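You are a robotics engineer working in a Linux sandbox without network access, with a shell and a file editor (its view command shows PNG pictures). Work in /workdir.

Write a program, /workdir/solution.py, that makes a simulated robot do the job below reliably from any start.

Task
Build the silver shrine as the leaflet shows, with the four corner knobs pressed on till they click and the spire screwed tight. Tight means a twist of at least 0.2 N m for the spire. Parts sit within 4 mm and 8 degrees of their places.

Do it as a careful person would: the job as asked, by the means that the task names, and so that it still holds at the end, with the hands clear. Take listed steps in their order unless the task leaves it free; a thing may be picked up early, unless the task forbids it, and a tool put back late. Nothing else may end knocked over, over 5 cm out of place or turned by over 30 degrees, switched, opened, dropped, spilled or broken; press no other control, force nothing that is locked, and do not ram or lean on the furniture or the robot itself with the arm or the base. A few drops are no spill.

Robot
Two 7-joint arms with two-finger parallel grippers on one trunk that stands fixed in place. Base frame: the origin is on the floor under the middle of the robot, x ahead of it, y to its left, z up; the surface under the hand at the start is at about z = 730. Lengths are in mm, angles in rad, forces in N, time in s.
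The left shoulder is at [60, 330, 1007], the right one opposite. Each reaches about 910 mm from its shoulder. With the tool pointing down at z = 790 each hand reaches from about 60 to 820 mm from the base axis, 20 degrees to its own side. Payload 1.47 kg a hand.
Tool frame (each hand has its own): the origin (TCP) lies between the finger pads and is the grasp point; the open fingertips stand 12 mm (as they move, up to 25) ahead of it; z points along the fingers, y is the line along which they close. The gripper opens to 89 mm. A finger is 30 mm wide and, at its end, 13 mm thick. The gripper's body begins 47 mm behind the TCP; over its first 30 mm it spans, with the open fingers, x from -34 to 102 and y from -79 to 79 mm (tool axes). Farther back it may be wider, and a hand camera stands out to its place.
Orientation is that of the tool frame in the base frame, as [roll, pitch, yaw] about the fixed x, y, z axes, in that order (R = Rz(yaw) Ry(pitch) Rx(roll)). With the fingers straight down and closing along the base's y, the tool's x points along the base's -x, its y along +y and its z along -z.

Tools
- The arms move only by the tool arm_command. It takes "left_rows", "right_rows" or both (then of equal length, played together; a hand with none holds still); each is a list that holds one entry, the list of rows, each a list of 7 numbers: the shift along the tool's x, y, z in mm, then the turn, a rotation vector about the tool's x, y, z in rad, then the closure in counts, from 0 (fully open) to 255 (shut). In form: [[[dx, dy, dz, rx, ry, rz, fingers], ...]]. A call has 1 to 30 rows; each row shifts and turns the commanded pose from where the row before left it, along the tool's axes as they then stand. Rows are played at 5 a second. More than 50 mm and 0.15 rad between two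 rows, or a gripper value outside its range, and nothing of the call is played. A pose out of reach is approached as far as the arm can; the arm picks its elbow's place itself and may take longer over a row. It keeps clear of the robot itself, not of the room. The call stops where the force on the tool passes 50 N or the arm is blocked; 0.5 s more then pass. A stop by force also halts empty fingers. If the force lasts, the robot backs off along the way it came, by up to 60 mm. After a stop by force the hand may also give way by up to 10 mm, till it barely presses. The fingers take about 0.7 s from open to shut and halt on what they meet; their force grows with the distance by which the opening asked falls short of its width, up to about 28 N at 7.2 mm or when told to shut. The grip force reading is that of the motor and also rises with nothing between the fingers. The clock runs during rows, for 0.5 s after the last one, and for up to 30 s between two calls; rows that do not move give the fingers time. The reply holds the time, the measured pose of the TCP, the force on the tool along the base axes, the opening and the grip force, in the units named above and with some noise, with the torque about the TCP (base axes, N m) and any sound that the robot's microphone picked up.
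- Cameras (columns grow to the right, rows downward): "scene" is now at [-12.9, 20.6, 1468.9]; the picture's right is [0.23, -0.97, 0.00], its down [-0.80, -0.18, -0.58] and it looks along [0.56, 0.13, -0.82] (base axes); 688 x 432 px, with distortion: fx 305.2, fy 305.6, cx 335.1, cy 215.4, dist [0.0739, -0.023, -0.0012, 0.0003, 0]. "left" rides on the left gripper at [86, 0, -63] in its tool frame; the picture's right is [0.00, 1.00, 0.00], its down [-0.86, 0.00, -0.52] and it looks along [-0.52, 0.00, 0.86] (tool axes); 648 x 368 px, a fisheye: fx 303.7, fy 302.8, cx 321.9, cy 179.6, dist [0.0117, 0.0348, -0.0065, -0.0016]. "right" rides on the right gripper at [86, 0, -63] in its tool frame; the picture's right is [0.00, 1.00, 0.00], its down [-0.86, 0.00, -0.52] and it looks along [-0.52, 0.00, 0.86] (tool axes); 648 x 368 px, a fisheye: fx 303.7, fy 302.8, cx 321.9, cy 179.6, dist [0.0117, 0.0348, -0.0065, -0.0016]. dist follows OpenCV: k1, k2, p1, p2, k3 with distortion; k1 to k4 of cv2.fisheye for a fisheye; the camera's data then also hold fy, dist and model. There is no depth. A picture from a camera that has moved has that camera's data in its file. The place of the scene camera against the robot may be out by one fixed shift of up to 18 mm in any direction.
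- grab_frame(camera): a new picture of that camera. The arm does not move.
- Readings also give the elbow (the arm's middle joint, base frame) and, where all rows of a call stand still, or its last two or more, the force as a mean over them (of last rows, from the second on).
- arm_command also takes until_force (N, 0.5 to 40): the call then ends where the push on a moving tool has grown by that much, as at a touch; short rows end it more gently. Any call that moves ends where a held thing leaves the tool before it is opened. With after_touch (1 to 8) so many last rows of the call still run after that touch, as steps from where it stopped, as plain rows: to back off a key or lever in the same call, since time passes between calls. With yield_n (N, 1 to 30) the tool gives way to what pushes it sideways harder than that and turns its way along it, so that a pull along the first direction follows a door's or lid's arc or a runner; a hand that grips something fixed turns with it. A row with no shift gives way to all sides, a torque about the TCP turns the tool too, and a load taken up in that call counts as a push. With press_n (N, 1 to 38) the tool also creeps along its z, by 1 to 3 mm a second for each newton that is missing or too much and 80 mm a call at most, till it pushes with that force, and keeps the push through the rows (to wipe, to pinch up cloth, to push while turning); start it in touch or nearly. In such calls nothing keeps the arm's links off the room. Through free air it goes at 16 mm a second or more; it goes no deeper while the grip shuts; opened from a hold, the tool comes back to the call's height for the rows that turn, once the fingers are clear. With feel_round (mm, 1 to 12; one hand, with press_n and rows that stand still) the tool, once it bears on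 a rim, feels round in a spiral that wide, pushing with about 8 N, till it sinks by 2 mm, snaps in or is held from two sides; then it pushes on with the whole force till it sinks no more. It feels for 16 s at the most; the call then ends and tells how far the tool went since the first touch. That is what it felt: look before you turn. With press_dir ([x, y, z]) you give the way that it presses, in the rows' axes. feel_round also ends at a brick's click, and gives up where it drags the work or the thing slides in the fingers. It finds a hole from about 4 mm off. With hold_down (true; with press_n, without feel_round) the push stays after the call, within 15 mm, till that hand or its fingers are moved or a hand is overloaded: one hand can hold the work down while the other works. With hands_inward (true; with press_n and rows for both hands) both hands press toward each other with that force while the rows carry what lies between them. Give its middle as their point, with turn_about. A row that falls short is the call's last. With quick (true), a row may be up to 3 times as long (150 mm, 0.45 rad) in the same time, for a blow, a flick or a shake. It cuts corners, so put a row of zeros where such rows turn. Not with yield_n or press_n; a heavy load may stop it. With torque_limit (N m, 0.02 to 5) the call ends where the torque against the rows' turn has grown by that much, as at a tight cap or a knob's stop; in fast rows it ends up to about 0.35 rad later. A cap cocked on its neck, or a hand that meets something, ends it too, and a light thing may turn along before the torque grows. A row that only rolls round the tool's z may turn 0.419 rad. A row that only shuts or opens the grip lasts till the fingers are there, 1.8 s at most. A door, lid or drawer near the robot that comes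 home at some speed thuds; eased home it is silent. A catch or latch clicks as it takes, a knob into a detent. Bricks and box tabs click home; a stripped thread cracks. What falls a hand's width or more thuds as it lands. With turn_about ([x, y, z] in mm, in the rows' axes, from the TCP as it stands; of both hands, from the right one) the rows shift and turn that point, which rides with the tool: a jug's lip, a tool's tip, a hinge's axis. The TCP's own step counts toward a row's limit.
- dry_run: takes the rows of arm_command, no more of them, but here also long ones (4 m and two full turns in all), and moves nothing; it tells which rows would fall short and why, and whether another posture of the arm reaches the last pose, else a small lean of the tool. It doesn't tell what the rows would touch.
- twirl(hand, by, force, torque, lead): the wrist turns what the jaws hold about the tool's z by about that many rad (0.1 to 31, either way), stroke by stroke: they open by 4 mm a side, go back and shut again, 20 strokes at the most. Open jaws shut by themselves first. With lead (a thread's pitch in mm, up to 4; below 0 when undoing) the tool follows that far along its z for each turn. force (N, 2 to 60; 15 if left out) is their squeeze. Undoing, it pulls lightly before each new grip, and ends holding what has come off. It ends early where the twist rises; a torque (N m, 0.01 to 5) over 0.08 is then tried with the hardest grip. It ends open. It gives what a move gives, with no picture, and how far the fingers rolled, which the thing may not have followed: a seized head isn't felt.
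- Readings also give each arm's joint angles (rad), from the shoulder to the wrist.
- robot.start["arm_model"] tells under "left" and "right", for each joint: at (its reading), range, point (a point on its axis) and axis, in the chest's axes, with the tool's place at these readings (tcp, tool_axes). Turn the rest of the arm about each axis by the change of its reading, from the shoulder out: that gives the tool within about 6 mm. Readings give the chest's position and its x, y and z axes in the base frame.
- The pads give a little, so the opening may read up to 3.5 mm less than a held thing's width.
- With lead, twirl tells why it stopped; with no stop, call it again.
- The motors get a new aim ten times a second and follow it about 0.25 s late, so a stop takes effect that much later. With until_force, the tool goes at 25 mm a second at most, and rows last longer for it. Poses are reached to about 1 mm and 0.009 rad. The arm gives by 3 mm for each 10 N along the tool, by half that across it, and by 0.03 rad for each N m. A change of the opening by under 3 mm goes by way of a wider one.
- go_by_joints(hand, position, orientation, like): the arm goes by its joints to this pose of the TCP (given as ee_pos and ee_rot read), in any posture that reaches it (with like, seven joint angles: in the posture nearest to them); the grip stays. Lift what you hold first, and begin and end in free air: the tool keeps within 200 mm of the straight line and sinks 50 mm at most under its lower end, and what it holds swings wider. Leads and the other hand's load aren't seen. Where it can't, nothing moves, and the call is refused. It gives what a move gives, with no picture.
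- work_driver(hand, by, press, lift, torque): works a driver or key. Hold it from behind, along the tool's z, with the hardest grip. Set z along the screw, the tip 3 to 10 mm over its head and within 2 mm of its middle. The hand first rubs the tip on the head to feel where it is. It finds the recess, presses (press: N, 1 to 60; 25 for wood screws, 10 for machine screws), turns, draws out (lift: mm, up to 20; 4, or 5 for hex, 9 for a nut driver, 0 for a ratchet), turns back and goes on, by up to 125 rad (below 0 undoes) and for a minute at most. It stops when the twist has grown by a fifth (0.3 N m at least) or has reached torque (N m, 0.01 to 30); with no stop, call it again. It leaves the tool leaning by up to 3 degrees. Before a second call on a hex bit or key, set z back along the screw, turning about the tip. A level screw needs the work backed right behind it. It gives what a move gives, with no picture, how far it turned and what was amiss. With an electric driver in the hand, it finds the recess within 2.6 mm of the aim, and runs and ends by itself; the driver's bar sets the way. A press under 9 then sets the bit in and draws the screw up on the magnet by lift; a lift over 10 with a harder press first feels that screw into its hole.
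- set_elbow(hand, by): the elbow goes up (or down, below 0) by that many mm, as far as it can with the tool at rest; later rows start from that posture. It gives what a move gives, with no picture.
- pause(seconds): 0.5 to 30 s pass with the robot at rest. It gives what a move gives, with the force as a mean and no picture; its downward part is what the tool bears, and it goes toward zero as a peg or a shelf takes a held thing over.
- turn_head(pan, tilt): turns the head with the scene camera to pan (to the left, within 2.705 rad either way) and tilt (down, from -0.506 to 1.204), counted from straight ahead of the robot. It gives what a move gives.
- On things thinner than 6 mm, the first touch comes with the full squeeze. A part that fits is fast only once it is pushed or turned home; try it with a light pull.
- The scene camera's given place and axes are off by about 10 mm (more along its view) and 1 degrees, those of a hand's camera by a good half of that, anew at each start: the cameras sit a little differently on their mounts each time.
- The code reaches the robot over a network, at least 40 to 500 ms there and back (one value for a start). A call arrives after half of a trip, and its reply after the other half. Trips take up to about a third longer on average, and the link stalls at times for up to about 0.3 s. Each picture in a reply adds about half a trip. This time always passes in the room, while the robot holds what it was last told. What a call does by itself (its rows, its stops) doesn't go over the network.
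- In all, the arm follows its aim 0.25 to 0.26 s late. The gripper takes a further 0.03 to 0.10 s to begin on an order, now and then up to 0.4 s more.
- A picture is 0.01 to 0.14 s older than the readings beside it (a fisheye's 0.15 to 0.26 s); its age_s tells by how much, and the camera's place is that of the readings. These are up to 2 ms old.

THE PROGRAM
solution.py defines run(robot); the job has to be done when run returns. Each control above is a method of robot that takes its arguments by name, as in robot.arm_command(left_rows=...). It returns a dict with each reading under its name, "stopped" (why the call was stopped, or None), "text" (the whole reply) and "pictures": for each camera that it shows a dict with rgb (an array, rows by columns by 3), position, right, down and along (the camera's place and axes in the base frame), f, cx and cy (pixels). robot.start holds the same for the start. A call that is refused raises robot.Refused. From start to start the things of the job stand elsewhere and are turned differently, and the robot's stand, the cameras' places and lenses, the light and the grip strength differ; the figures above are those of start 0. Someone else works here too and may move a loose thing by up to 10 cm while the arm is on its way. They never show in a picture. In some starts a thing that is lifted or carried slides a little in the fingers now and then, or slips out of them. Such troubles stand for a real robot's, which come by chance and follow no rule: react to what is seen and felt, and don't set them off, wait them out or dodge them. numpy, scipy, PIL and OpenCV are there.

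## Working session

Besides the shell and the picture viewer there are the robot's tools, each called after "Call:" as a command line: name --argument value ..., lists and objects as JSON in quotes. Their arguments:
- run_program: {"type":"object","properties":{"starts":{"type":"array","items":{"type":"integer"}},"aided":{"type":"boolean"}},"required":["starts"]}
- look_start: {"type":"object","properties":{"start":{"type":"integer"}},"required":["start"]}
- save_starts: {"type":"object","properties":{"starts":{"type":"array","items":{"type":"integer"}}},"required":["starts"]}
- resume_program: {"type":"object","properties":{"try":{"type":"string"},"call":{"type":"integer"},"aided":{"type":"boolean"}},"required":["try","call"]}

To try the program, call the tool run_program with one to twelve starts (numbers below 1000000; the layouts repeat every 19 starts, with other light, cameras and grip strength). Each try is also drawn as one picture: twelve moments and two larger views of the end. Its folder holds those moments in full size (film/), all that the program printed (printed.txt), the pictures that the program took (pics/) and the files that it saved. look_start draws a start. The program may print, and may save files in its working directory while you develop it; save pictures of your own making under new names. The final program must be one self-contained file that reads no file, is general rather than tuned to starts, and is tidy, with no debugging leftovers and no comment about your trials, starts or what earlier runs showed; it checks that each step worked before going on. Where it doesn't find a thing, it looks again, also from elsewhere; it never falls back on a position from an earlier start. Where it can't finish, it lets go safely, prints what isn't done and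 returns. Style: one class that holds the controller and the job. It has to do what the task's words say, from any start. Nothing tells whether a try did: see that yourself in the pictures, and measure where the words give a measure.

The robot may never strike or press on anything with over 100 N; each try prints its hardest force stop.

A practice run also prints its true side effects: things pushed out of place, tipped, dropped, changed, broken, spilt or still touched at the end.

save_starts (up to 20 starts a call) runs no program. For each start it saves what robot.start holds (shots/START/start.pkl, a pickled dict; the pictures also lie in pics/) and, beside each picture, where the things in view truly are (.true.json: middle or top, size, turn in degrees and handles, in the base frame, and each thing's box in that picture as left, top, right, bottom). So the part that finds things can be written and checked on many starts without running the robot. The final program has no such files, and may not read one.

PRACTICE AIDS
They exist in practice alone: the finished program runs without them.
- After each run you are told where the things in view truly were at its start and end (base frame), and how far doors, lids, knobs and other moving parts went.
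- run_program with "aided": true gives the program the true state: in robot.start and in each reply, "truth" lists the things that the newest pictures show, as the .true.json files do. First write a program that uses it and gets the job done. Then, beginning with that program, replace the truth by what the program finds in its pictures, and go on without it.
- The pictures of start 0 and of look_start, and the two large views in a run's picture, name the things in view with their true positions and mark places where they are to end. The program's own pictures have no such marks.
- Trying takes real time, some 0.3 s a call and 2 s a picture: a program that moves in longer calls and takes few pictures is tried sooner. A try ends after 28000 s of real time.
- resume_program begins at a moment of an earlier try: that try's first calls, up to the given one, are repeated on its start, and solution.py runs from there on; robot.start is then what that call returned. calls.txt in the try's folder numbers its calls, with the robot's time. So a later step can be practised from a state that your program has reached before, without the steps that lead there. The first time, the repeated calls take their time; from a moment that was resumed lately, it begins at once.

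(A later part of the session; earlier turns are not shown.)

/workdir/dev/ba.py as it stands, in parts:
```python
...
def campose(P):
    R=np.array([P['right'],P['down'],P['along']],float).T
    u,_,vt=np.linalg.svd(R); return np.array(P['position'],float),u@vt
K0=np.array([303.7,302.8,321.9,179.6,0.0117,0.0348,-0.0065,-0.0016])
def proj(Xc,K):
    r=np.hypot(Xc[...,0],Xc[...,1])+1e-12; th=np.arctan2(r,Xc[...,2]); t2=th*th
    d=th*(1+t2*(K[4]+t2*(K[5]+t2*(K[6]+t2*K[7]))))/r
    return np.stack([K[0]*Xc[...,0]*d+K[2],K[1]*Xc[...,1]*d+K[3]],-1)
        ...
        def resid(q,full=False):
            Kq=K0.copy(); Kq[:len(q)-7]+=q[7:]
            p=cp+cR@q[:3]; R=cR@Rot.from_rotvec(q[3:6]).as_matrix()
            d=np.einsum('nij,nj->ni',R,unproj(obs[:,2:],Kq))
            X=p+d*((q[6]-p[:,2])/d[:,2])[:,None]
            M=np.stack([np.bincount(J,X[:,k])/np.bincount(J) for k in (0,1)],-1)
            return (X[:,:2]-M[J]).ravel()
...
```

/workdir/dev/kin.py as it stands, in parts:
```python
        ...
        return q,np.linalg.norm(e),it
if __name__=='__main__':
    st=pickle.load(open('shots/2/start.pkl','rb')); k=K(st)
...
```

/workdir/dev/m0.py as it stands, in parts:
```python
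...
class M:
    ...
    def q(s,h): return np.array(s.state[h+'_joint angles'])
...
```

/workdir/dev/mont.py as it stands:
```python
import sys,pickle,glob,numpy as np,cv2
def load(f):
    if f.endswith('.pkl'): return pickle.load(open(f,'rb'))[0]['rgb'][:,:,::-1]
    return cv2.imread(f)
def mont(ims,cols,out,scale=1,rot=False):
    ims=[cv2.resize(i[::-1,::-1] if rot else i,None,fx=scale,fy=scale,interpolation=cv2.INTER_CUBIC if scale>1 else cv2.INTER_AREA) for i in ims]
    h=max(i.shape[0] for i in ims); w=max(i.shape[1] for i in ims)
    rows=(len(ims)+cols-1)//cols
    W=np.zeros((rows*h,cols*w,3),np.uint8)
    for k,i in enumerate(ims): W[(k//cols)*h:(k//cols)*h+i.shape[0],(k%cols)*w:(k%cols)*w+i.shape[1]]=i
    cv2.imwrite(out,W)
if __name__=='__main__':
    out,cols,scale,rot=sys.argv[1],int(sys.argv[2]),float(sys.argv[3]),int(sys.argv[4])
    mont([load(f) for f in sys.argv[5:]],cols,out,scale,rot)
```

View /tmp/a.png

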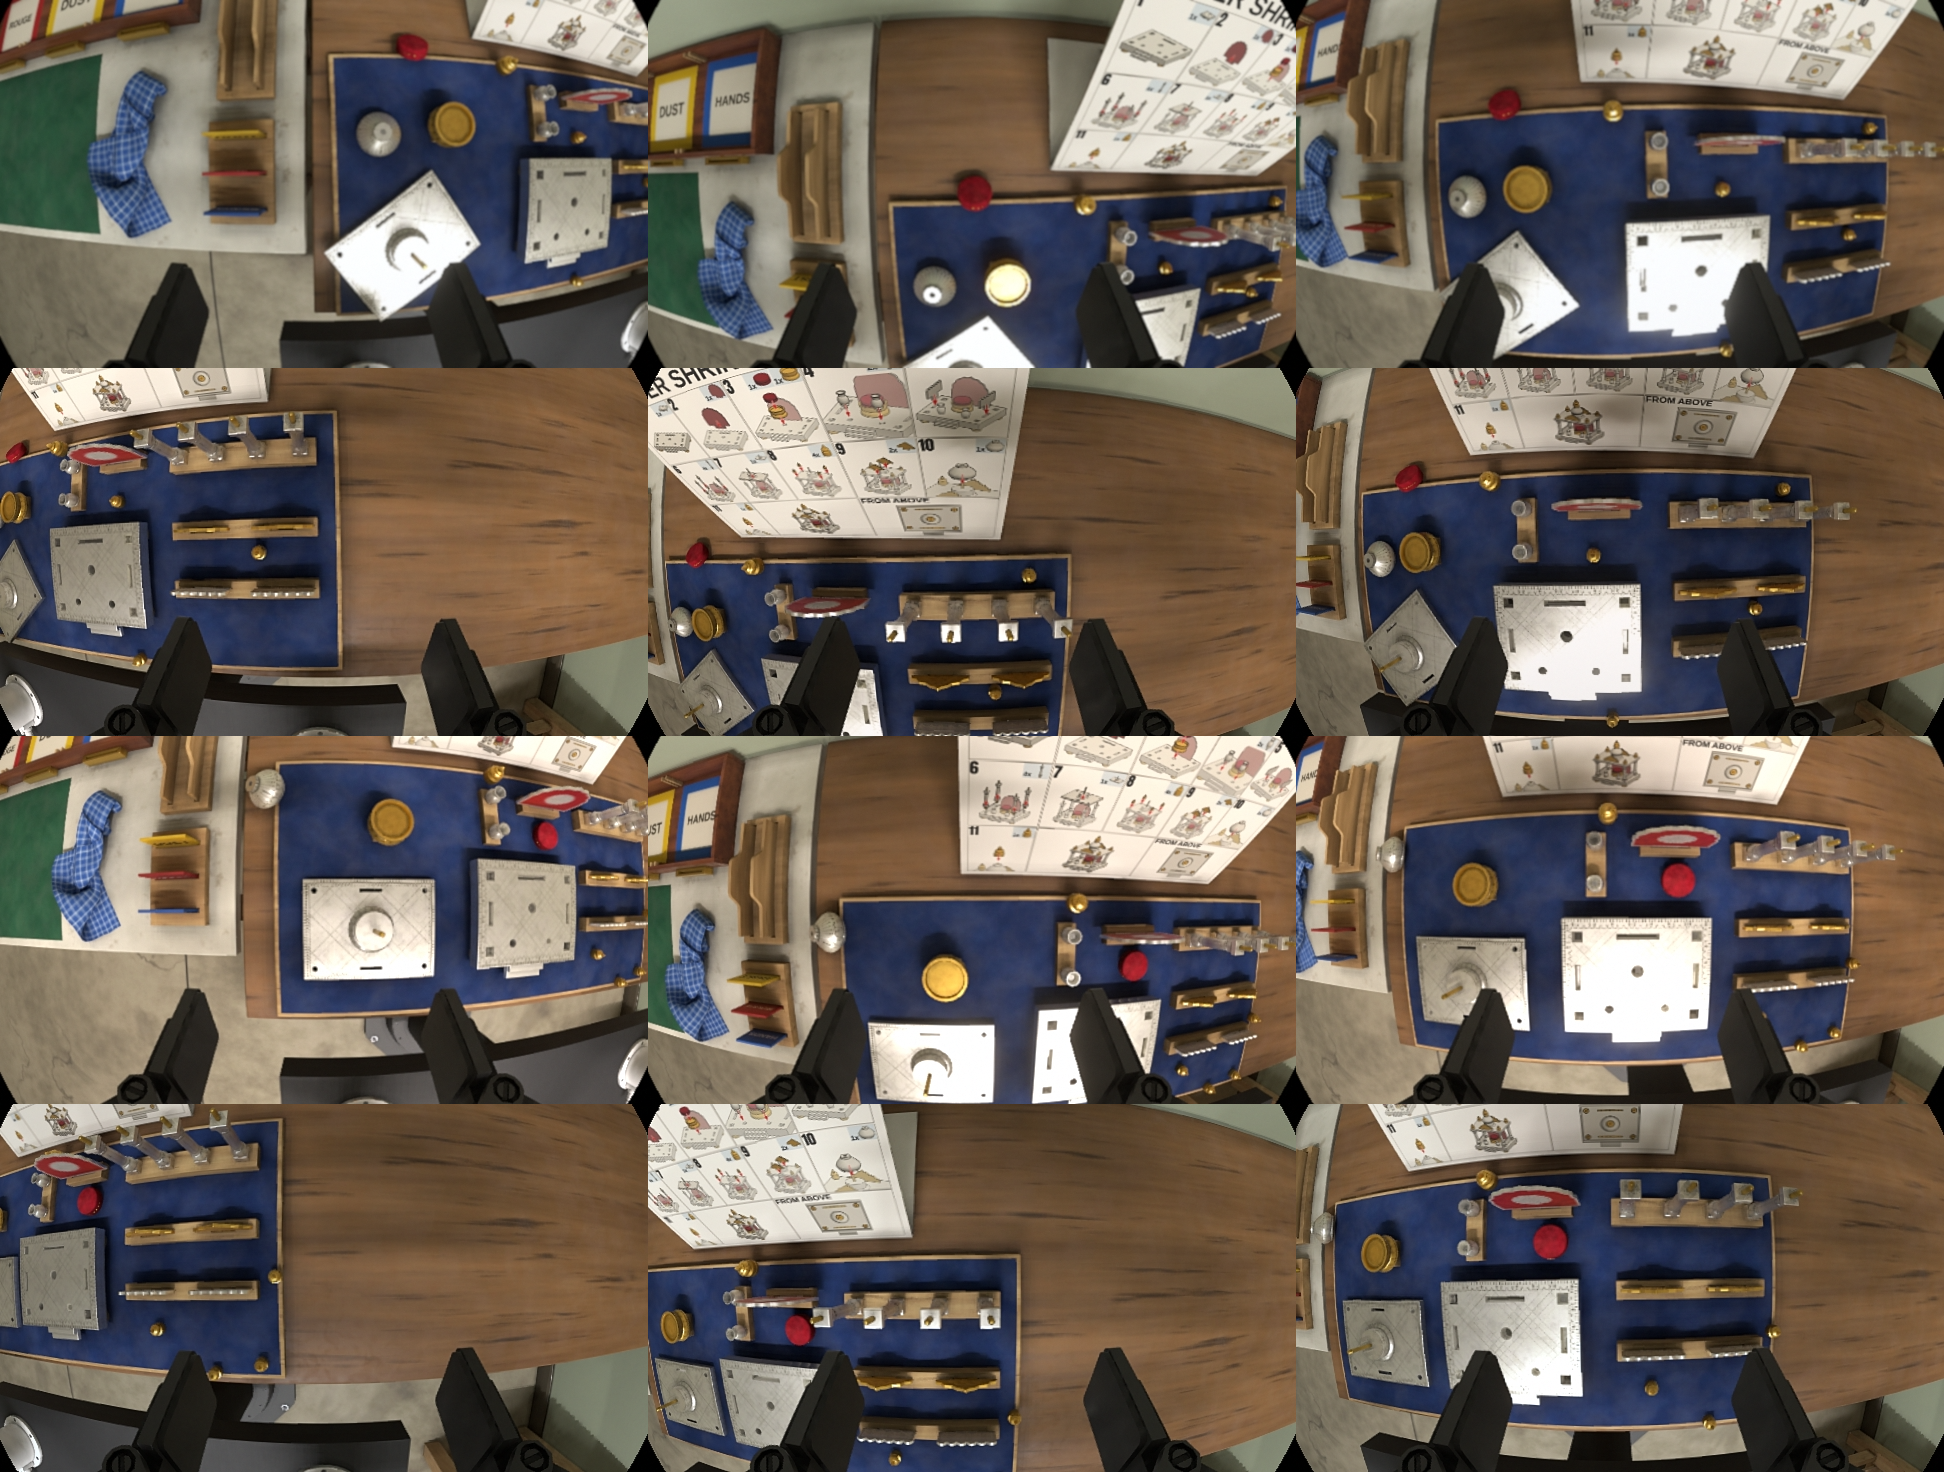

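```bash
cd /workdir; cat > dev/col.py <<'EOF'
import sys; sys.path.insert(0,'dev')
from ba import *
np.set_printoptions(linewidth=200,suppress=True,precision=2)
for s in range(0,19,2):
    tr=pickle.load(open(f'data/{s}/p001_scene_.pkl','rb'))[1]['truth']
    g=lambda n:np.array([t for t in tr if t['name']==n][0]['centre'])
    for h in ('left','right'):
        f=sorted(glob.glob(f'data/{s}/p*{h}_survey.pkl'))[2]
        P=pickle.load(open(f,'rb'))[0]; p,R=campose(P); im=P['rgb'].astype(float)
        def c(X,r=3):
            u,v=proj((np.array(X,float)-p)@R,K0).astype(int)
            return np.median(im[max(v-r,0):v+r+1,max(u-r,0):u+r+1].reshape(-1,3),0)
        blue=(im[...,2]>1.5*im[...,0])&(im[...,2]>1.3*im[...,1])&(im[...,2]>25)
        A=g('red arch')
        L=[np.median(im[blue],0),c(g('shrine platform')+[20,30,18],8),c(g('lotus seat')+[0,0,15]),c(g('velvet cushion')+[0,0,9]),c(A+[-50,-380,-70],8),c(A+[-110,-195,-37],1)]
        print(s,h[0],' | '.join('%3d %5.2f %5.2f'%(x[1],np.log((x[0]+1)/(x[1]+1)),np.log((x[2]+1)/(x[1]+1))) for x in L))
EOF
echo "mat | platform | gold | red | table | rack"; python3 dev/col.py
```

```text
mat | platform | gold | red | table | rack
0 l  45 -0.22  0.49 | 231  0.02 -0.05 |  87  0.33 -1.08 |  16  1.76  0.26 | 108  0.29 -0.40 | 145  0.18 -0.36
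0 r  42 -0.26  0.52 | 149  0.01 -0.08 |  95  0.29 -1.07 |  31  1.46  0.22 |  66  0.28 -0.42 | 133  0.18 -0.35
2 l  46 -0.24  0.45 | 255  0.00  0.00 | 104  0.26 -0.97 |  23  1.48  0.15 |  81  0.28 -0.44 | 121  0.21 -0.40
2 r  41 -0.21  0.42 | 229  0.05 -0.10 |  85  0.32 -1.12 |  23  1.67  0.22 |  74  0.33 -0.49 | 121  0.25 -0.45
4 l  55 -0.24  0.52 | 255  0.00  0.00 | 116  0.27 -0.87 |  31  1.45  0.25 | 108  0.27 -0.33 | 154  0.17 -0.32
4 r  48 -0.28  0.54 | 199  0.00 -0.01 | 111  0.29 -0.93 |  34  1.41  0.27 |  84  0.28 -0.35 | 123  0.19 -0.32
6 l  45 -0.22  0.48 | 252 -0.01  0.01 |  91  0.29 -1.00 |  33  1.34  0.14 |  81  0.28 -0.36 | 135  0.19 -0.37
6 r  42 -0.26  0.47 |  37  0.03 -0.17 |  85  0.29 -1.09 |  26  1.54  0.26 |  74  0.29 -0.41 | 129  0.19 -0.38
8 l  41 -0.30  0.53 | 164  0.00 -0.06 |  75  0.27 -1.15 |  23  1.49  0.22 |  83  0.27 -0.42 | 140  0.16 -0.37
8 r  49 -0.30  0.51 | 174  0.00 -0.08 | 110  0.25 -1.00 |  37  1.43  0.23 |  94  0.26 -0.39 | 121  0.18 -0.39
10 l  37 -0.34  0.55 | 233 -0.06  0.03 |  77  0.22 -0.96 |  12  1.70  0.33 |  78  0.23 -0.34 | 130  0.13 -0.31
10 r  41 -0.27  0.53 |  25  0.04 -0.12 |  89  0.28 -1.00 |  23  1.46  0.19 |  68  0.28 -0.38 | 121  0.19 -0.36
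12 l  46 -0.24  0.47 | 214  0.04 -0.07 |  87  0.32 -1.08 |  29  1.57  0.24 |  86  0.32 -0.44 |  50  0.21 -0.29
12 r  43 -0.20  0.48 | 213  0.05 -0.07 |  99  0.32 -1.05 |  33  1.46  0.16 |  83  0.33 -0.44 | 105  0.25 -0.43
14 l  40 -0.28  0.56 | 203  0.00  0.01 |  77  0.28 -0.99 |  19  1.55  0.30 |  89  0.28 -0.33 | 140  0.18 -0.31
14 r  41 -0.30  0.55 | 151 -0.01 -0.03 |  88  0.26 -0.96 |  29  1.44  0.26 |  70  0.26 -0.37 | 126  0.16 -0.32
16 l  48 -0.28  0.46 | 239  0.00 -0.05 |  72  0.30 -1.20 |  38  1.26  0.23 |  79  0.29 -0.45 | 144  0.17 -0.74
16 r  46 -0.21  0.43 | 231  0.05 -0.10 |  99  0.34 -1.11 |  25  1.49  0.07 |  95  0.33 -0.49 | 138  0.24 -0.39
18 l  51 -0.19  0.44 | 218  0.06 -0.11 |  80  0.36 -1.18 |  29  1.57  0.18 |  95  0.34 -0.45 | 179  0.22 -0.41
18 r  55 -0.22  0.44 | 210  0.04 -0.11 | 103  0.31 -1.06 |  31  1.47  0.17 | 111  0.33 -0.44 | 140  0.22 -0.37
```

```bash
cd /workdir; cat > dev/eng.py <<'EOF'
import numpy as np, cv2, pickle, glob, sys, time
from types import SimpleNamespace as NS
from scipy.spatial.transform import Rotation
np.set_printoptions(linewidth=200,suppress=True,precision=2)
inv=np.linalg.inv
def rot(v): return cv2.Rodrigues(np.asarray(v,float))[0]
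def rotvec(R): return Rotation.from_matrix(R).as_rotvec()
def pose(p=(0,0,0),yaw=0.,R=None):
    T=np.eye(4); T[:3,:3]=rot([0,0,yaw]) if R is None else R; T[:3,3]=p; return T
def twist(x): return pose(x[:3],R=rot(x[3:6]))
def apply(T,X): return np.asarray(X,float)@T[:3,:3].T+T[:3,3]
def project(K,X):
    r=np.hypot(X[...,0],X[...,1])+1e-9; th=np.arctan2(r,X[...,2]); t2=np.minimum(th*th,2.5)
    d=th*(1+t2*(K[4]+t2*(K[5]+t2*(K[6]+t2*K[7]))))/r
    return X[...,:2]*d[...,None]*K[:2]+K[2:4]
def rays(K,uv):
    xy=(np.asarray(uv,float)-K[2:4])/K[:2]; d=np.linalg.norm(xy,axis=-1,keepdims=True)+1e-9; th=d
    for i in range(8):
        t2=th*th; th=d/(1+t2*(K[4]+t2*(K[5]+t2*(K[6]+t2*K[7]))))
    return np.concatenate([xy*np.sin(th)/d,np.cos(th)],-1)
def sample(img,uv):
    return cv2.remap(img,uv[...,0].astype(np.float32),uv[...,1].astype(np.float32),cv2.INTER_LINEAR)
def ramp(x,a,b): return np.clip((x-a)/(b-a),0,1)
def mkview(P,hand,state=None):
    u,_,vt=np.linalg.svd(np.array([P['right'],P['down'],P['along']],float).T)
    rgb=P['rgb'].astype(np.float32)
    v=NS(hand=hand,given=pose(P['position'],R=u@vt),K=np.array([P['f'],P['fy'],P['cx'],P['cy'],*P['dist'][:4]]),rgb=rgb,state=state)
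    s=cv2.GaussianBlur(rgb,(0,0),0.6); L=np.log(s+2); a=L[...,0]-L[...,1]; b=L[...,2]-L[...,1]; top=s.max(-1)
    mat=(b>0.3)&(a<0)&(top>35)
    if mat.sum()>2000: a=a-np.clip(np.median(a[mat])+0.24,-.15,.15); b=b-np.clip(np.median(b[mat])-0.48,-.15,.15)
    dark=(top<52)&(np.abs(b)<0.3)&(np.abs(a)<0.25)
    dark[:170]=False
    n,lab=cv2.connectedComponents(cv2.morphologyEx(dark.astype(np.uint8),cv2.MORPH_OPEN,np.ones((5,5))))
    hid=np.isin(lab,[l for l in np.unique(lab[-4]) if l])
    vv,uu=np.mgrid[:rgb.shape[0],:rgb.shape[1]]
    hid|=np.hypot(uu-v.K[2],vv-v.K[3])>330
    v.open=1-cv2.dilate(hid.astype(np.float32),np.ones((5,5)))
    v.blue=ramp(b-a,0.25,0.5)
    v.gold=ramp(-b,0.55,0.8)*ramp(a,0.7,0.5)
    v.red=ramp(a,0.6,0.9)
    v.silver=ramp(np.abs(a-b-0.07),0.4,0.22)*ramp(top,25,50)
    v.a,v.b=a,b
    return v
def load(f):
    P,_,st=pickle.load(open(f,'rb')); return mkview(P,'left' if '_left' in f else 'right',st)
def loop(pts,step):
    """samples along a closed polygon: points and unit tangents"""
    pts=np.asarray(pts,float); X=[];D=[]
    for a,b in zip(pts,np.roll(pts,-1,0)):
        l=np.linalg.norm(b-a); n=max(1,int(l/step))
        for u in (np.arange(n)+.5)/n: X.append(a+u*(b-a)); D.append((b-a)/l)
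    return np.c_[X,D]
def rect(x,y,w,h,z): return [(x-w/2,y-h/2,z),(x+w/2,y-h/2,z),(x+w/2,y+h/2,z),(x-w/2,y+h/2,z)]
def ring(x,y,r,z,n=24): return [(x+r*np.cos(a),y+r*np.sin(a),z) for a in np.arange(n)*2*np.pi/n]
EOF
cat > dev/cal1.py <<'EOF'
import sys; sys.path.insert(0,'dev')
from eng import *
from scipy.optimize import least_squares
def ortho(v,cam,K,T,half,res):
    A,B=np.meshgrid(np.arange(-half[0],half[0]+1e-6,res),-np.arange(-half[1],half[1]+1e-6,res))
    uv=project(K,apply(inv(cam)@T,np.stack([A,B,0*A],-1)))
    return sample(v.rgb,uv),uv,sample(v.open,uv)
def texcal(V,T,nk):
    hands=['left','right']; H=np.array([hands.index(v.hand) for v in V])
    x=np.zeros((2,6+nk)); z=T[2,3]; res=0.6
    def KK(h,xx): K=V[0].K.copy(); K[[0,1]]*=1+(xx[6] if nk else 0); K[2:4]+=xx[7:9] if nk>1 else 0; K[4]+=xx[9] if nk>3 else 0; return K
    for it in range(4):
        T[2,3]=z
        O=[ortho(v,v.given@twist(x[h]),KK(h,x[h]),T,(132,114),res) for v,h in zip(V,H)]
        G=[]
        for o in O:
            g=np.log(o[0].mean(-1)+10); G.append(cv2.GaussianBlur(g,(0,0),1 if it else 2)-cv2.GaussianBlur(g,(0,0),5))
        pts=[(u,w) for u in np.linspace(220-140,220+140,11).astype(int) for w in np.linspace(190-105,190+105,9).astype(int)]
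        obs=[]; hw=14 if it else 40; sr=36 if it==0 else 5
        for j,(u,w) in enumerate(pts):
            if it==0 and (u-hw-sr<0 or w-hw-sr<0 or u+hw+sr>440 or w+hw+sr>380): continue
            good=[i for i in range(len(V)) if O[i][2][w-hw:w+hw+1,u-hw:u+hw+1].min()>.9 and (O[i][0][w-hw:w+hw+1,u-hw:u+hw+1].min(-1)>245).mean()<0.1]
            if len(good)<3: continue
            Tm=np.median([G[i][w-hw:w+hw+1,u-hw:u+hw+1] for i in good],0).astype(np.float32) if it else G[good[0]][w-hw:w+hw+1,u-hw:u+hw+1]
            l=[]
            for i in good:
                m=cv2.matchTemplate(G[i][w-hw-sr:w+hw+sr+1,u-hw-sr:u+hw+sr+1],Tm,cv2.TM_CCOEFF_NORMED); _,mx,_,(a,b)=cv2.minMaxLoc(m)
                if mx<(0.7 if it else 0.35) or a in(0,2*sr) or b in (0,2*sr): continue
                da=0.5*(m[b,a-1]-m[b,a+1])/(m[b,a-1]-2*mx+m[b,a+1]); db=0.5*(m[b-1,a]-m[b+1,a])/(m[b-1,a]-2*mx+m[b+1,a])
                X=np.array([(u+a-sr+da)*res-132,114-(w+b-sr+db)*res,0])
                l.append((i,j,*project(KK(H[i],x[H[i]]),apply(inv(V[i].given@twist(x[H[i]]))@T,X))))
            if len(l)>=3: obs+=l
        obs=np.array(obs); I=obs[:,0].astype(int); J=np.unique(obs[:,1],return_inverse=True)[1]
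        Gv=np.array([v.given for v in V])
        def resid(q):
            xx=q[:-1].reshape(2,-1); C=np.array([Gv[i]@twist(xx[H[i]]) for i in range(len(V))])[I]
            d=np.where((H[I]==0)[:,None],rays(KK(0,xx[0]),obs[:,2:]),rays(KK(1,xx[1]),obs[:,2:]))
            d=np.einsum('nij,nj->ni',C[:,:3,:3],d); p=C[:,:3,3]
            X=p+d*((q[-1]-p[:,2])/d[:,2])[:,None]
            M=np.stack([np.bincount(J,X[:,k])/np.bincount(J) for k in (0,1)],-1)
            sc=200/(p[:,2:]-q[-1])
            return np.r_[((X[:,:2]-M[J])*sc).ravel(),(xx/np.array([10,10,10,.02,.02,.02,.02,5,5,.02][:6+nk])).ravel()*.3]
        s=least_squares(resid,np.r_[x.ravel(),z],loss='soft_l1',f_scale=0.2,x_scale='jac',max_nfev=15)
        x=s.x[:-1].reshape(2,-1); z=s.x[-1]
    r=s.fun[:2*len(obs)].reshape(-1,2)
    pv=np.array([np.median(r[I==i],0) if (I==i).any() else [0,0] for i in range(len(V))])
    print('  nk',nk,'n',len(obs),'z %.2f'%z,'med %.3f'%np.median(np.hypot(*r.T)),'view rms %.3f'%np.sqrt((pv**2).mean()),'within %.3f'%np.median(np.hypot(*(r-pv[I]).T)),*(x*np.array([1,1,1,1e3,1e3,1e3,100,1,1,100][:6+nk])))
    T[2,3]=z
    O=[ortho(v,v.given@twist(x[h]),KK(h,x[h]),T,(105,90),0.2)[0] for v,h in zip(V,H)]
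    return x,T,np.median(O,0)
if __name__=='__main__':
  for s in map(int,sys.argv[1:]):
    tr=pickle.load(open(f'data/{s}/p001_scene_.pkl','rb'))[1]['truth']
    t=[t for t in tr if t['name']=='shrine platform'][0]
    V=[load(f) for f in sorted(glob.glob(f'data/{s}/p*cal.pkl'))]
    print(s)
    for nk in (0,4):
        T=pose((*t['centre'][:2],781),np.radians(t['yaw']))@pose((0,11,0))
        x,T,im=texcal(V,T,nk)
        if nk==0: pickle.dump((x,T),open(f'/tmp/cal{s}.pkl','wb')); cv2.imwrite(f'/tmp/plat{s}.png',im[:,:,::-1])
EOF
time python3 dev/cal1.py 0 1 2 3 4 5 6 7
```

```text
0
  nk 0 n 1073 z 780.57 med 0.284 view rms 0.185 within 0.147 [ -4.67   2.46   8.86 -19.41   0.64  -2.43] [ 5.23 -2.01  3.13 -3.33 -2.78 -4.37]
  nk 4 n 1076 z 780.52 med 0.271 view rms 0.182 within 0.142 [ -4.77   2.38   8.11 -11.71  -8.67  -2.88   0.38  -2.93  -2.38   0.45] [  5.12  -1.99  -0.24   3.04 -12.28  -4.4    1.4   -3.03  -1.94  -0.36]
1
  nk 0 n 1083 z 780.77 med 0.267 view rms 0.218 within 0.144 [-6.54 -6.93 -3.64 -6.2   4.5  -0.89] [-4.23  9.3  -8.48  4.45  9.58 13.  ]
  nk 4 n 1085 z 780.74 med 0.268 view rms 0.208 within 0.146 [-6.55 -6.94 -4.17 -8.85  7.21 -0.7   0.15  0.81  0.8   0.77] [ -4.44   9.39 -10.03  -0.59  -5.42  13.01   0.47  -4.74   1.64   0.68]
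2
  nk 0 n 1061 z 780.35 med 0.267 view rms 0.213 within 0.144 [  9.72  -3.26  -1.04 -11.14 -11.69   5.3 ] [ 1.61  3.64  4.79 -9.01 -2.23 -1.47]
  nk 4 n 1060 z 780.34 med 0.258 view rms 0.213 within 0.144 [ 9.88 -3.32 -2.48 -7.87 -3.85  5.23  0.47  2.52 -1.04  0.41] [ 1.59  3.57  5.65 -5.9  -2.45 -1.55 -0.29 -0.1  -1.   -0.11]
3
  nk 0 n 1158 z 780.48 med 0.291 view rms 0.230 within 0.151 [ 0.45 -6.36  4.69 -2.06  8.26 -4.48] [  1.95  -4.46  -2.93  -6.5    2.8  -12.99]
  nk 4 n 1159 z 780.42 med 0.280 view rms 0.224 within 0.150 [ 0.42 -6.36  3.27 -3.3   4.52 -4.43  0.55 -1.15  0.37  0.51] [  1.97  -4.76  -5.59   0.47   8.41 -12.99   1.21   1.76  -2.42  -1.33]
4
  nk 0 n 1032 z 780.38 med 0.278 view rms 0.199 within 0.150 [-0.99  0.47 10.54  0.85  7.83  0.79] [ 4.03 -2.19  1.51 -4.38 -0.84 -0.43]
  nk 4 n 1032 z 780.32 med 0.280 view rms 0.196 within 0.145 [-0.97  0.37  9.01  9.98 -0.61  0.91  0.62 -2.53 -2.86  0.26] [ 3.92 -2.3   0.77 -0.69 -6.08 -0.14  0.45 -1.69 -1.22 -0.87]
5
  nk 0 n 1126 z 780.65 med 0.227 view rms 0.216 within 0.136 [-2.71 -1.31 -5.8  -9.51 10.36 -1.5 ] [-7.89 -1.43 -4.57  4.79  4.91 -6.67]
  nk 4 n 1126 z 780.61 med 0.225 view rms 0.201 within 0.145 [ -2.83  -1.33  -6.96 -12.35  -1.61  -0.71   0.34  -3.75   0.87   1.27] [-7.99 -1.62 -5.66 10.06 -2.69 -6.35  0.55 -2.39 -1.8  -0.82]
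6
  nk 0 n 1070 z 780.26 med 0.337 view rms 0.250 within 0.169 [-6.84  0.23 14.6  -0.51  9.14 -3.12] [ 0.51 -2.72  0.55  0.27  9.97 -2.14]
  nk 4 n 1067 z 780.23 med 0.322 view rms 0.246 within 0.172 [ -7.08   0.1   12.85   5.58 -11.54  -2.73   0.72  -6.56  -2.01   0.67] [ 0.62 -2.84 -1.85  3.   13.8  -1.97  1.13  1.32 -1.   -1.08]
7
  nk 0 n 1069 z 780.38 med 0.303 view rms 0.246 within 0.175 [ 1.01  1.8  11.75 10.22 10.24  3.91] [0.37 0.15 0.87 4.43 7.   1.9 ]
  nk 4 n 1068 z 780.32 med 0.274 view rms 0.238 within 0.161 [ 0.94  1.67 10.62  5.11  8.2   3.21  0.94 -0.66  1.38 -2.06] [ 0.32  0.06 -1.    0.94  1.89  1.62  1.08 -1.59  0.95 -1.28][ WARN:0@17.323] global loadsave.cpp:1063 imwrite_ Unsupported depth image for selected encoder is fallbacked to CV_8U.

real	4m13.083s
user	4m19.666s
sys	0m19.789s
```

```bash
cd /workdir; cat > dev/meas1.py <<'EOF'
import cv2,numpy as np
from scipy.ndimage import gaussian_filter1d
np.set_printoptions(linewidth=200,suppress=True,precision=2)
def edge(g,x0,y0,x1,y1,ax):
    # edge position inside the box along axis ax (mm)
    c=lambda x:int(round((x+105)/.2)); r=lambda y:int(round((90-y)/.2))
    B=g[r(y1):r(y0),c(x0):c(x1)]
    p=B.mean(0) if ax==0 else B.mean(1)
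    d=np.abs(gaussian_filter1d(p,1.5,order=1)); i=d[2:-2].argmax()+2
    f=i+.5*(d[i-1]-d[i+1])/(d[i-1]-2*d[i]+d[i+1])
    return x0+f*.2 if ax==0 else y1-f*.2
def box(g,x,y,w,h,m=2.4):
    l=edge(g,x-w/2-m,y-h/4,x-w/2+m,y+h/4,0); r=edge(g,x+w/2-m,y-h/4,x+w/2+m,y+h/4,0)
    b=edge(g,x-w/4,y-h/2-m,x+w/4,y-h/2+m,1); t=edge(g,x-w/4,y+h/2-m,x+w/4,y+h/2+m,1)
    return np.array([(l+r)/2,(b+t)/2,r-l,t-b])
A=[]
for s in range(8):
    g=cv2.imread(f'/tmp/plat{s}.png').astype(float).mean(-1)
    o=box(g,0,0,189,149,3)
    L=[box(g,*a) for a in [(-74.5,52,13,13),(74.5,52,13,13),(-74.5,-52,13,13),(74.5,-52,13,13),(-74.5,0,7.5,33),(74.5,0,7.5,33),(0,52,53,7.5),(0,9,15,15),(-36,-42,12,12),(36,-42,12,12)]]
    L=np.array(L); L[:,:2]-=o[:2]; A.append(L); print(s,o)
print(np.median(A,0)); print(np.std(A,0))
EOF
python3 dev/meas1.py
```

```text
0 [  0.29   0.81 188.86 147.23]
1 [  0.21   0.04 189.79 149.51]
2 [ -0.34   0.31 190.08 149.94]
3 [ -0.51  -0.2  188.83 149.41]
4 [  0.02   0.44 188.18 146.75]
5 [  0.09  -0.88 188.87 149.97]
6 [  0.47  -1.37 188.44 149.62]
7 [ -0.15  -0.3  188.22 148.77]
[[-75.04  51.99  13.35  13.16]
 [ 74.34  51.95  12.4   13.39]
 [-74.55 -52.29  13.36  13.43]
 [ 74.65 -51.78  13.61  13.59]
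 [-74.47  -0.26   7.66  33.17]
 [ 74.63  -0.09   6.74  32.89]
 [ -0.08  51.93  52.91   6.96]
 [ -0.04   8.41  14.71  14.83]
 [-35.82 -41.7   10.99  11.04]
 [ 36.03 -41.86  11.16  10.89]]
[[0.7  0.92 0.63 1.22]
 [0.92 0.71 0.65 1.05]
 [0.55 0.78 0.72 0.63]
 [0.43 0.79 0.83 0.38]
 [0.45 0.93 0.65 0.54]
 [0.41 0.77 0.71 0.61]
 [0.5  0.6  0.62 0.64]
 [0.57 0.72 0.83 1.19]
 [0.38 0.63 0.72 0.59]
 [0.23 0.66 0.81 0.29]]
```

View /tmp/plat5.png

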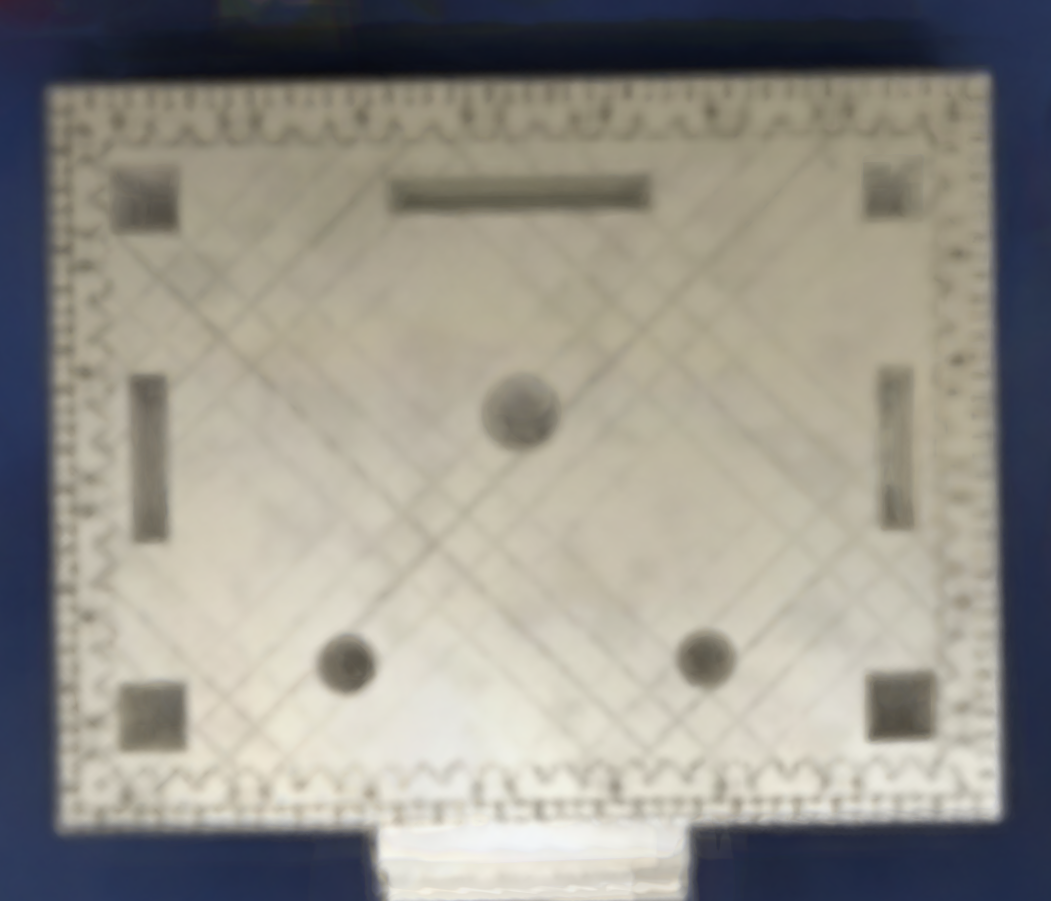

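```bash
cd /workdir; cat >> dev/eng.py <<'EOF'
def box(x,y,w,h,z0,z1): return np.array(rect(x,y,w,h,z0)+rect(x,y,w,h,z1))
def lathe(prof,n=20): return [np.array(ring(0,0,a[0],a[1],n)+ring(0,0,b[0],b[1],n)) for a,b in zip(prof,prof[1:])]
def slab(poly,t): return np.array([(x,y,z) for x,z in poly for y in (-t/2,t/2)])
TINT={'silver':(1,.98,.94),'gold':(1,.75,.26),'red':(1,.22,.27),'wood':(1,.8,.56)}
def outline(pieces,Tc,step=2.5):
    """points and tangents of the outline of convex pieces as a camera sees them"""
    E=[];planes=[];first=[0]
    mid=apply(Tc,pieces[0].mean(0)); R=rot(np.cross(mid/np.linalg.norm(mid),[0,0,1])); Tv=pose(R=R)@Tc
    for p in pieces:
        c=apply(Tv,p); q=300*c[:,:2]/np.maximum(c[:,2:],5)
        i=cv2.convexHull(q.astype(np.float32),returnPoints=False)[:,0]; j=np.roll(i,-1)
        d=q[j]-q[i]; l=np.linalg.norm(d,axis=1)+1e-9; n=np.c_[d[:,1],-d[:,0]]/l[:,None]
        planes.append(np.c_[n,-(n*q[i]).sum(1)]); first.append(first[-1]+len(i))
        cum=np.cumsum(l); at=np.arange(step/2,cum[-1],step); k=np.searchsorted(cum,at); u=(1-(cum[k]-at)/l[k])[:,None]
        D=p[j][k]-p[i][k]
        E.append(np.c_[p[i][k]+u*D,D/np.linalg.norm(D,axis=1,keepdims=True),q[i][k]+u*d[k]+0.4*n[k],np.ones(len(k))])
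    E=np.vstack(E)
    return E[np.maximum.reduceat(E[:,6:]@np.vstack(planes).T,first[:-1],axis=1).min(1)>0,:6]
def measure(v,Tc,E,mat,spread):
    uv=project(v.K,apply(Tc,E[:,:3])); t=project(v.K,apply(Tc,E[:,:3]+0.1*E[:,3:]))-uv
    t/=np.linalg.norm(t,axis=1,keepdims=True)+1e-12; n=np.c_[t[:,1],-t[:,0]]
    d=np.arange(-int(5*spread)-5,int(5*spread)+6)*0.5
    at=uv[:,None]+n[:,None]*d[None,:,None]
    c=sum(sample(v.rgb,at+k*t[:,None]) for k in (-1,0,1))/3
    g=c[:,3:-1]-c[:,1:-3]+0.5*(c[:,4:]-c[:,:-4]) if False else c[:,4:-2]-c[:,2:-4]+0.3*(c[:,5:-1]-c[:,1:-5])
    if mat:
        m=np.array(TINT[mat]); m/=np.linalg.norm(m); g=g-0.7*(g@m)[...,None]*m
        cls=sample(getattr(v,mat),at); gate=0.12+np.clip(cls[:,:-6]-cls[:,6:],0,1)
    else: gate=0.3
    g=np.linalg.norm(g,axis=-1); d=d[3:-3]
    s=gate*g/(g+0.15*c.mean((1,2))[:,None]+4)
    peak=np.zeros(g.shape,bool); peak[:,1:-1]=(g[:,1:-1]>=g[:,:-2])&(g[:,1:-1]>g[:,2:])
    k=np.clip((s*peak*np.exp(-0.5*(d/spread)**2)).argmax(1),1,len(d)-2); i=np.arange(len(k))
    a,b,e=g[i,k-1],g[i,k],g[i,k+1]
    off=d[k]+0.25*np.clip((a-e)/np.minimum(a-2*b+e,-1e-6),-1,1)
    seen=sample(v.open,at).min(1)>0.9
    return uv,n,off,(s*peak)[i,k]*seen,seen
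def fit(shape,views,place,x,sigma,spreads=(6,4,3,2,1.5,1.2,1.2),dbg=None,swell=0.3):
    x=np.array(x,float); x0=x.copy(); sigma=np.array(sigma,float); nx=len(x); nv=len(views)
    for spread in spreads:
        J=[];r=[];w=[];S=[];I=[]
        for iv,v in enumerate(views):
            Tc=place(x,v); Td=[place(x+1e-3*sigma*e,v) for e in np.eye(nx)]
            for mat,body in shape:
                E=outline(body,Tc) if mat else body
                if not len(E): continue
                uv,n,off,s,seen=measure(v,Tc,E,mat,spread)
                j=np.zeros((len(E),nx+nv)); j[:,nx+iv]=swell if mat else 0
                j[:,:nx]=np.stack([((project(v.K,apply(T,E[:,:3]))-uv)*n).sum(1)*1e3 for T in Td],1)
                J.append(j[seen]); r.append(off[seen]); w.append(s[seen]); I.append(np.full(seen.sum(),iv))
                if dbg is not None and spread==spreads[-1]: dbg[(iv,mat,len(body))]=(uv,n,off,s)
        J,r,w,I=np.vstack(J),np.concatenate(r),np.concatenate(w),np.concatenate(I)
        prior=np.r_[(x0-x)/sigma,np.zeros(nv)]; d=np.zeros(nx+nv)
        for it in range(5):
            W=w/(1+((r-J@d)/(0.4*spread))**2)
            H=J.T@(J*W[:,None])+np.eye(nx+nv)
            d=np.linalg.solve(H,J.T@(W*r)+prior)
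        x+=d[:nx]*sigma
    res=r-J@d
    return NS(x=x,score=(w*np.exp(-0.5*(res/0.8)**2)).sum()/max(len(w),1),n=len(w),std=np.sqrt(np.diag(inv(H)))[:nx]*sigma,swell=d[nx:]*swell,res=res,w=w,I=I)
def draw(v,dbg,iv,scale=3,crop=True,pad=25):
    im=cv2.resize(np.clip(v.rgb[:,:,::-1]*1.3,0,255).astype(np.uint8),None,fx=scale,fy=scale,interpolation=cv2.INTER_CUBIC); U=[]
    for (i,*_),(uv,n,off,s) in dbg.items():
        if i!=iv: continue
        U.append(uv)
        for a,b,o,w in zip(uv,n,off,s):
            cv2.circle(im,tuple(((a+.5)*scale-.5).round().astype(int).tolist()),1 if scale>3 else 0,(0,255,0) if w>.1 and abs(o)<1 else (255,0,255),-1)
    if crop and U:
        U=np.vstack(U); a=np.maximum(U.min(0)-pad,0).astype(int)*scale; b=(U.max(0)+pad).astype(int)*scale; im=im[a[1]:b[1],a[0]:b[0]]
    return im
HOLES=np.vstack([loop(rect(x,y,13.4,13.4,0),2.5) for x in (-75,75) for y in (-52,52)]+[loop(rect(x,0,7.4,33.2,0),2.5) for x in (-75,75)]+[loop(rect(0,52,53.2,7.4,0),2.5),loop(ring(0,8,7.6,0),2),loop(ring(-36,-42,5.9,0,16),2),loop(ring(36,-42,5.9,0,16),2)])
PLATFORM=[('silver',[box(0,0,190,150,-26,0),box(0,-81,62,12,-36,-10),box(0,-91,62,12,-36,-22)]),(None,HOLES)]
EOF
cat > dev/cal2.py <<'EOF'
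import sys; sys.path.insert(0,'dev')
from eng import *
from mont import mont
for s in map(int,sys.argv[1:]):
    tr=pickle.load(open(f'data/{s}/p001_scene_.pkl','rb'))[1]['truth']
    t=[t for t in tr if t['name']=='shrine platform'][0]
    V=[load(f) for f in sorted(glob.glob(f'data/{s}/p*cal.pkl'))]
    T0=pose((*t['centre'][:2],781),np.radians(t['yaw']))@pose((0,11,0))
    X=[];t0=time.time()
    for k,h in enumerate(('left','right')):
        dbg={}; W=[v for v in V if v.hand==h]
        f=fit(PLATFORM,W,lambda x,v:inv(v.given@twist(x[:6]))@T0@pose(x[6:9],x[9]),np.zeros(10),[10,10,10,.015,.015,.015,10,10,5,.05],(14,10,7,5,3,2,1.5,1.2,1.2),dbg)
        print(s,h[0],f.x*[1,1,1,1e3,1e3,1e3,1,1,1,1e3],'score %.2f'%f.score,f.swell)
        try: print('    tex',pickle.load(open(f'/tmp/cal{s}.pkl','rb'))[0][k]*[1,1,1,1e3,1e3,1e3])
        except: pass
    print(time.time()-t0)
    mont([draw(v,dbg,i) for i,v in enumerate(W[1:5],1)],2,'/tmp/a.png')
EOF
python3 dev/cal2.py 0 1 2 3 4 5
```

```text
0 l [ -4.44   2.95   7.59 -17.72  -0.01   0.35   0.41  -0.15  -0.34  10.32] score 0.31 [-0.12 -0.05 -0.27 -0.09 -0.17 -0.24 -0.32]
    tex [ -4.67   2.46   8.86 -19.41   0.64  -2.43]
0 r [ 5.99 -1.27  1.18 -0.95 -5.42 -0.57 -0.16  0.2  -0.1   9.61] score 0.35 [-0.1  -0.17 -0.29 -0.15 -0.27 -0.08 -0.25]
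    tex [ 5.23 -2.01  3.13 -3.33 -2.78 -4.37]
2.2656898498535156
1 l [-7.2  -7.14 -3.96 -7.02  6.58 -4.06  0.38  0.72 -0.11 -6.35] score 0.32 [-0.18 -0.24 -0.2  -0.01 -0.28 -0.29  0.05]
    tex [-6.54 -6.93 -3.64 -6.2   4.5  -0.89]
1 r [-4.01  8.65 -8.77  2.33  9.1   7.8  -0.08  0.04 -0.22 -5.97] score 0.37 [ 0.01 -0.04 -0.35 -0.05 -0.03 -0.03 -0.15]
    tex [-4.23  9.3  -8.48  4.45  9.58 13.  ]
3.295379638671875
2 l [  9.29  -2.5   -1.64  -9.43 -10.23   4.55  -0.57   0.72  -0.21  -8.48] score 0.35 [-0.15 -0.17 -0.29 -0.1  -0.28 -0.22 -0.12]
    tex [  9.72  -3.26  -1.04 -11.14 -11.69   5.3 ]
2 r [ 1.38  3.84  5.18 -7.9  -1.58 -4.14 -0.2   0.09 -0.79 -7.22] score 0.38 [-0.49 -0.01 -0.47 -0.04 -0.04  0.02  0.  ]
    tex [ 1.61  3.64  4.79 -9.01 -2.23 -1.47]
2.4564645290374756
3 l [ 0.78 -6.7   2.33 -3.7   7.04 -3.6  -0.71 -0.17  0.29 -1.97] score 0.32 [ 0.28 -0.11 -0.38 -0.    0.12  0.03 -0.04]
    tex [ 0.45 -6.36  4.69 -2.06  8.26 -4.48]
3 r [  2.83  -3.72  -4.52  -3.65  -0.28  -1.8    0.04   0.21  -0.65 -10.44] score 0.38 [-0.05 -0.07 -0.42 -0.05 -0.16  0.01 -0.23]
    tex [  1.95  -4.46  -2.93  -6.5    2.8  -12.99]
2.279294967651367
4 l [-0.64 -0.18  7.91 -1.4   6.67 -1.13  0.15 -0.23 -0.31  5.71] score 0.32 [-0.01 -0.24 -0.54 -0.1  -0.06 -0.   -0.18]
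    tex [-0.99  0.47 10.54  0.85  7.83  0.79]
4 r [ 5.14 -2.23 -0.52 -4.82 -4.85  3.23  0.32 -0.98 -0.3   1.43] score 0.29 [ 0.11  0.06 -0.42 -0.04 -0.2  -0.06  0.03]
    tex [ 4.03 -2.19  1.51 -4.38 -0.84 -0.43]
2.3800079822540283
5 l [ -1.71  -1.88  -7.4  -11.63   7.14  -0.21  -0.48  -0.68   0.01  11.82] score 0.33 [ 0.22 -0.18 -0.39  0.01 -0.05  0.02 -0.04]
    tex [-2.71 -1.31 -5.8  -9.51 10.36 -1.5 ]
5 r [-7.29 -1.32 -5.93  5.48  2.64 -1.28 -0.09 -0.15 -0.56  8.95] score 0.33 [ 0.14  0.05 -0.4   0.13  0.23  0.21  0.09]
    tex [-7.89 -1.43 -4.57  4.79  4.91 -6.67]
2.7271344661712646
```

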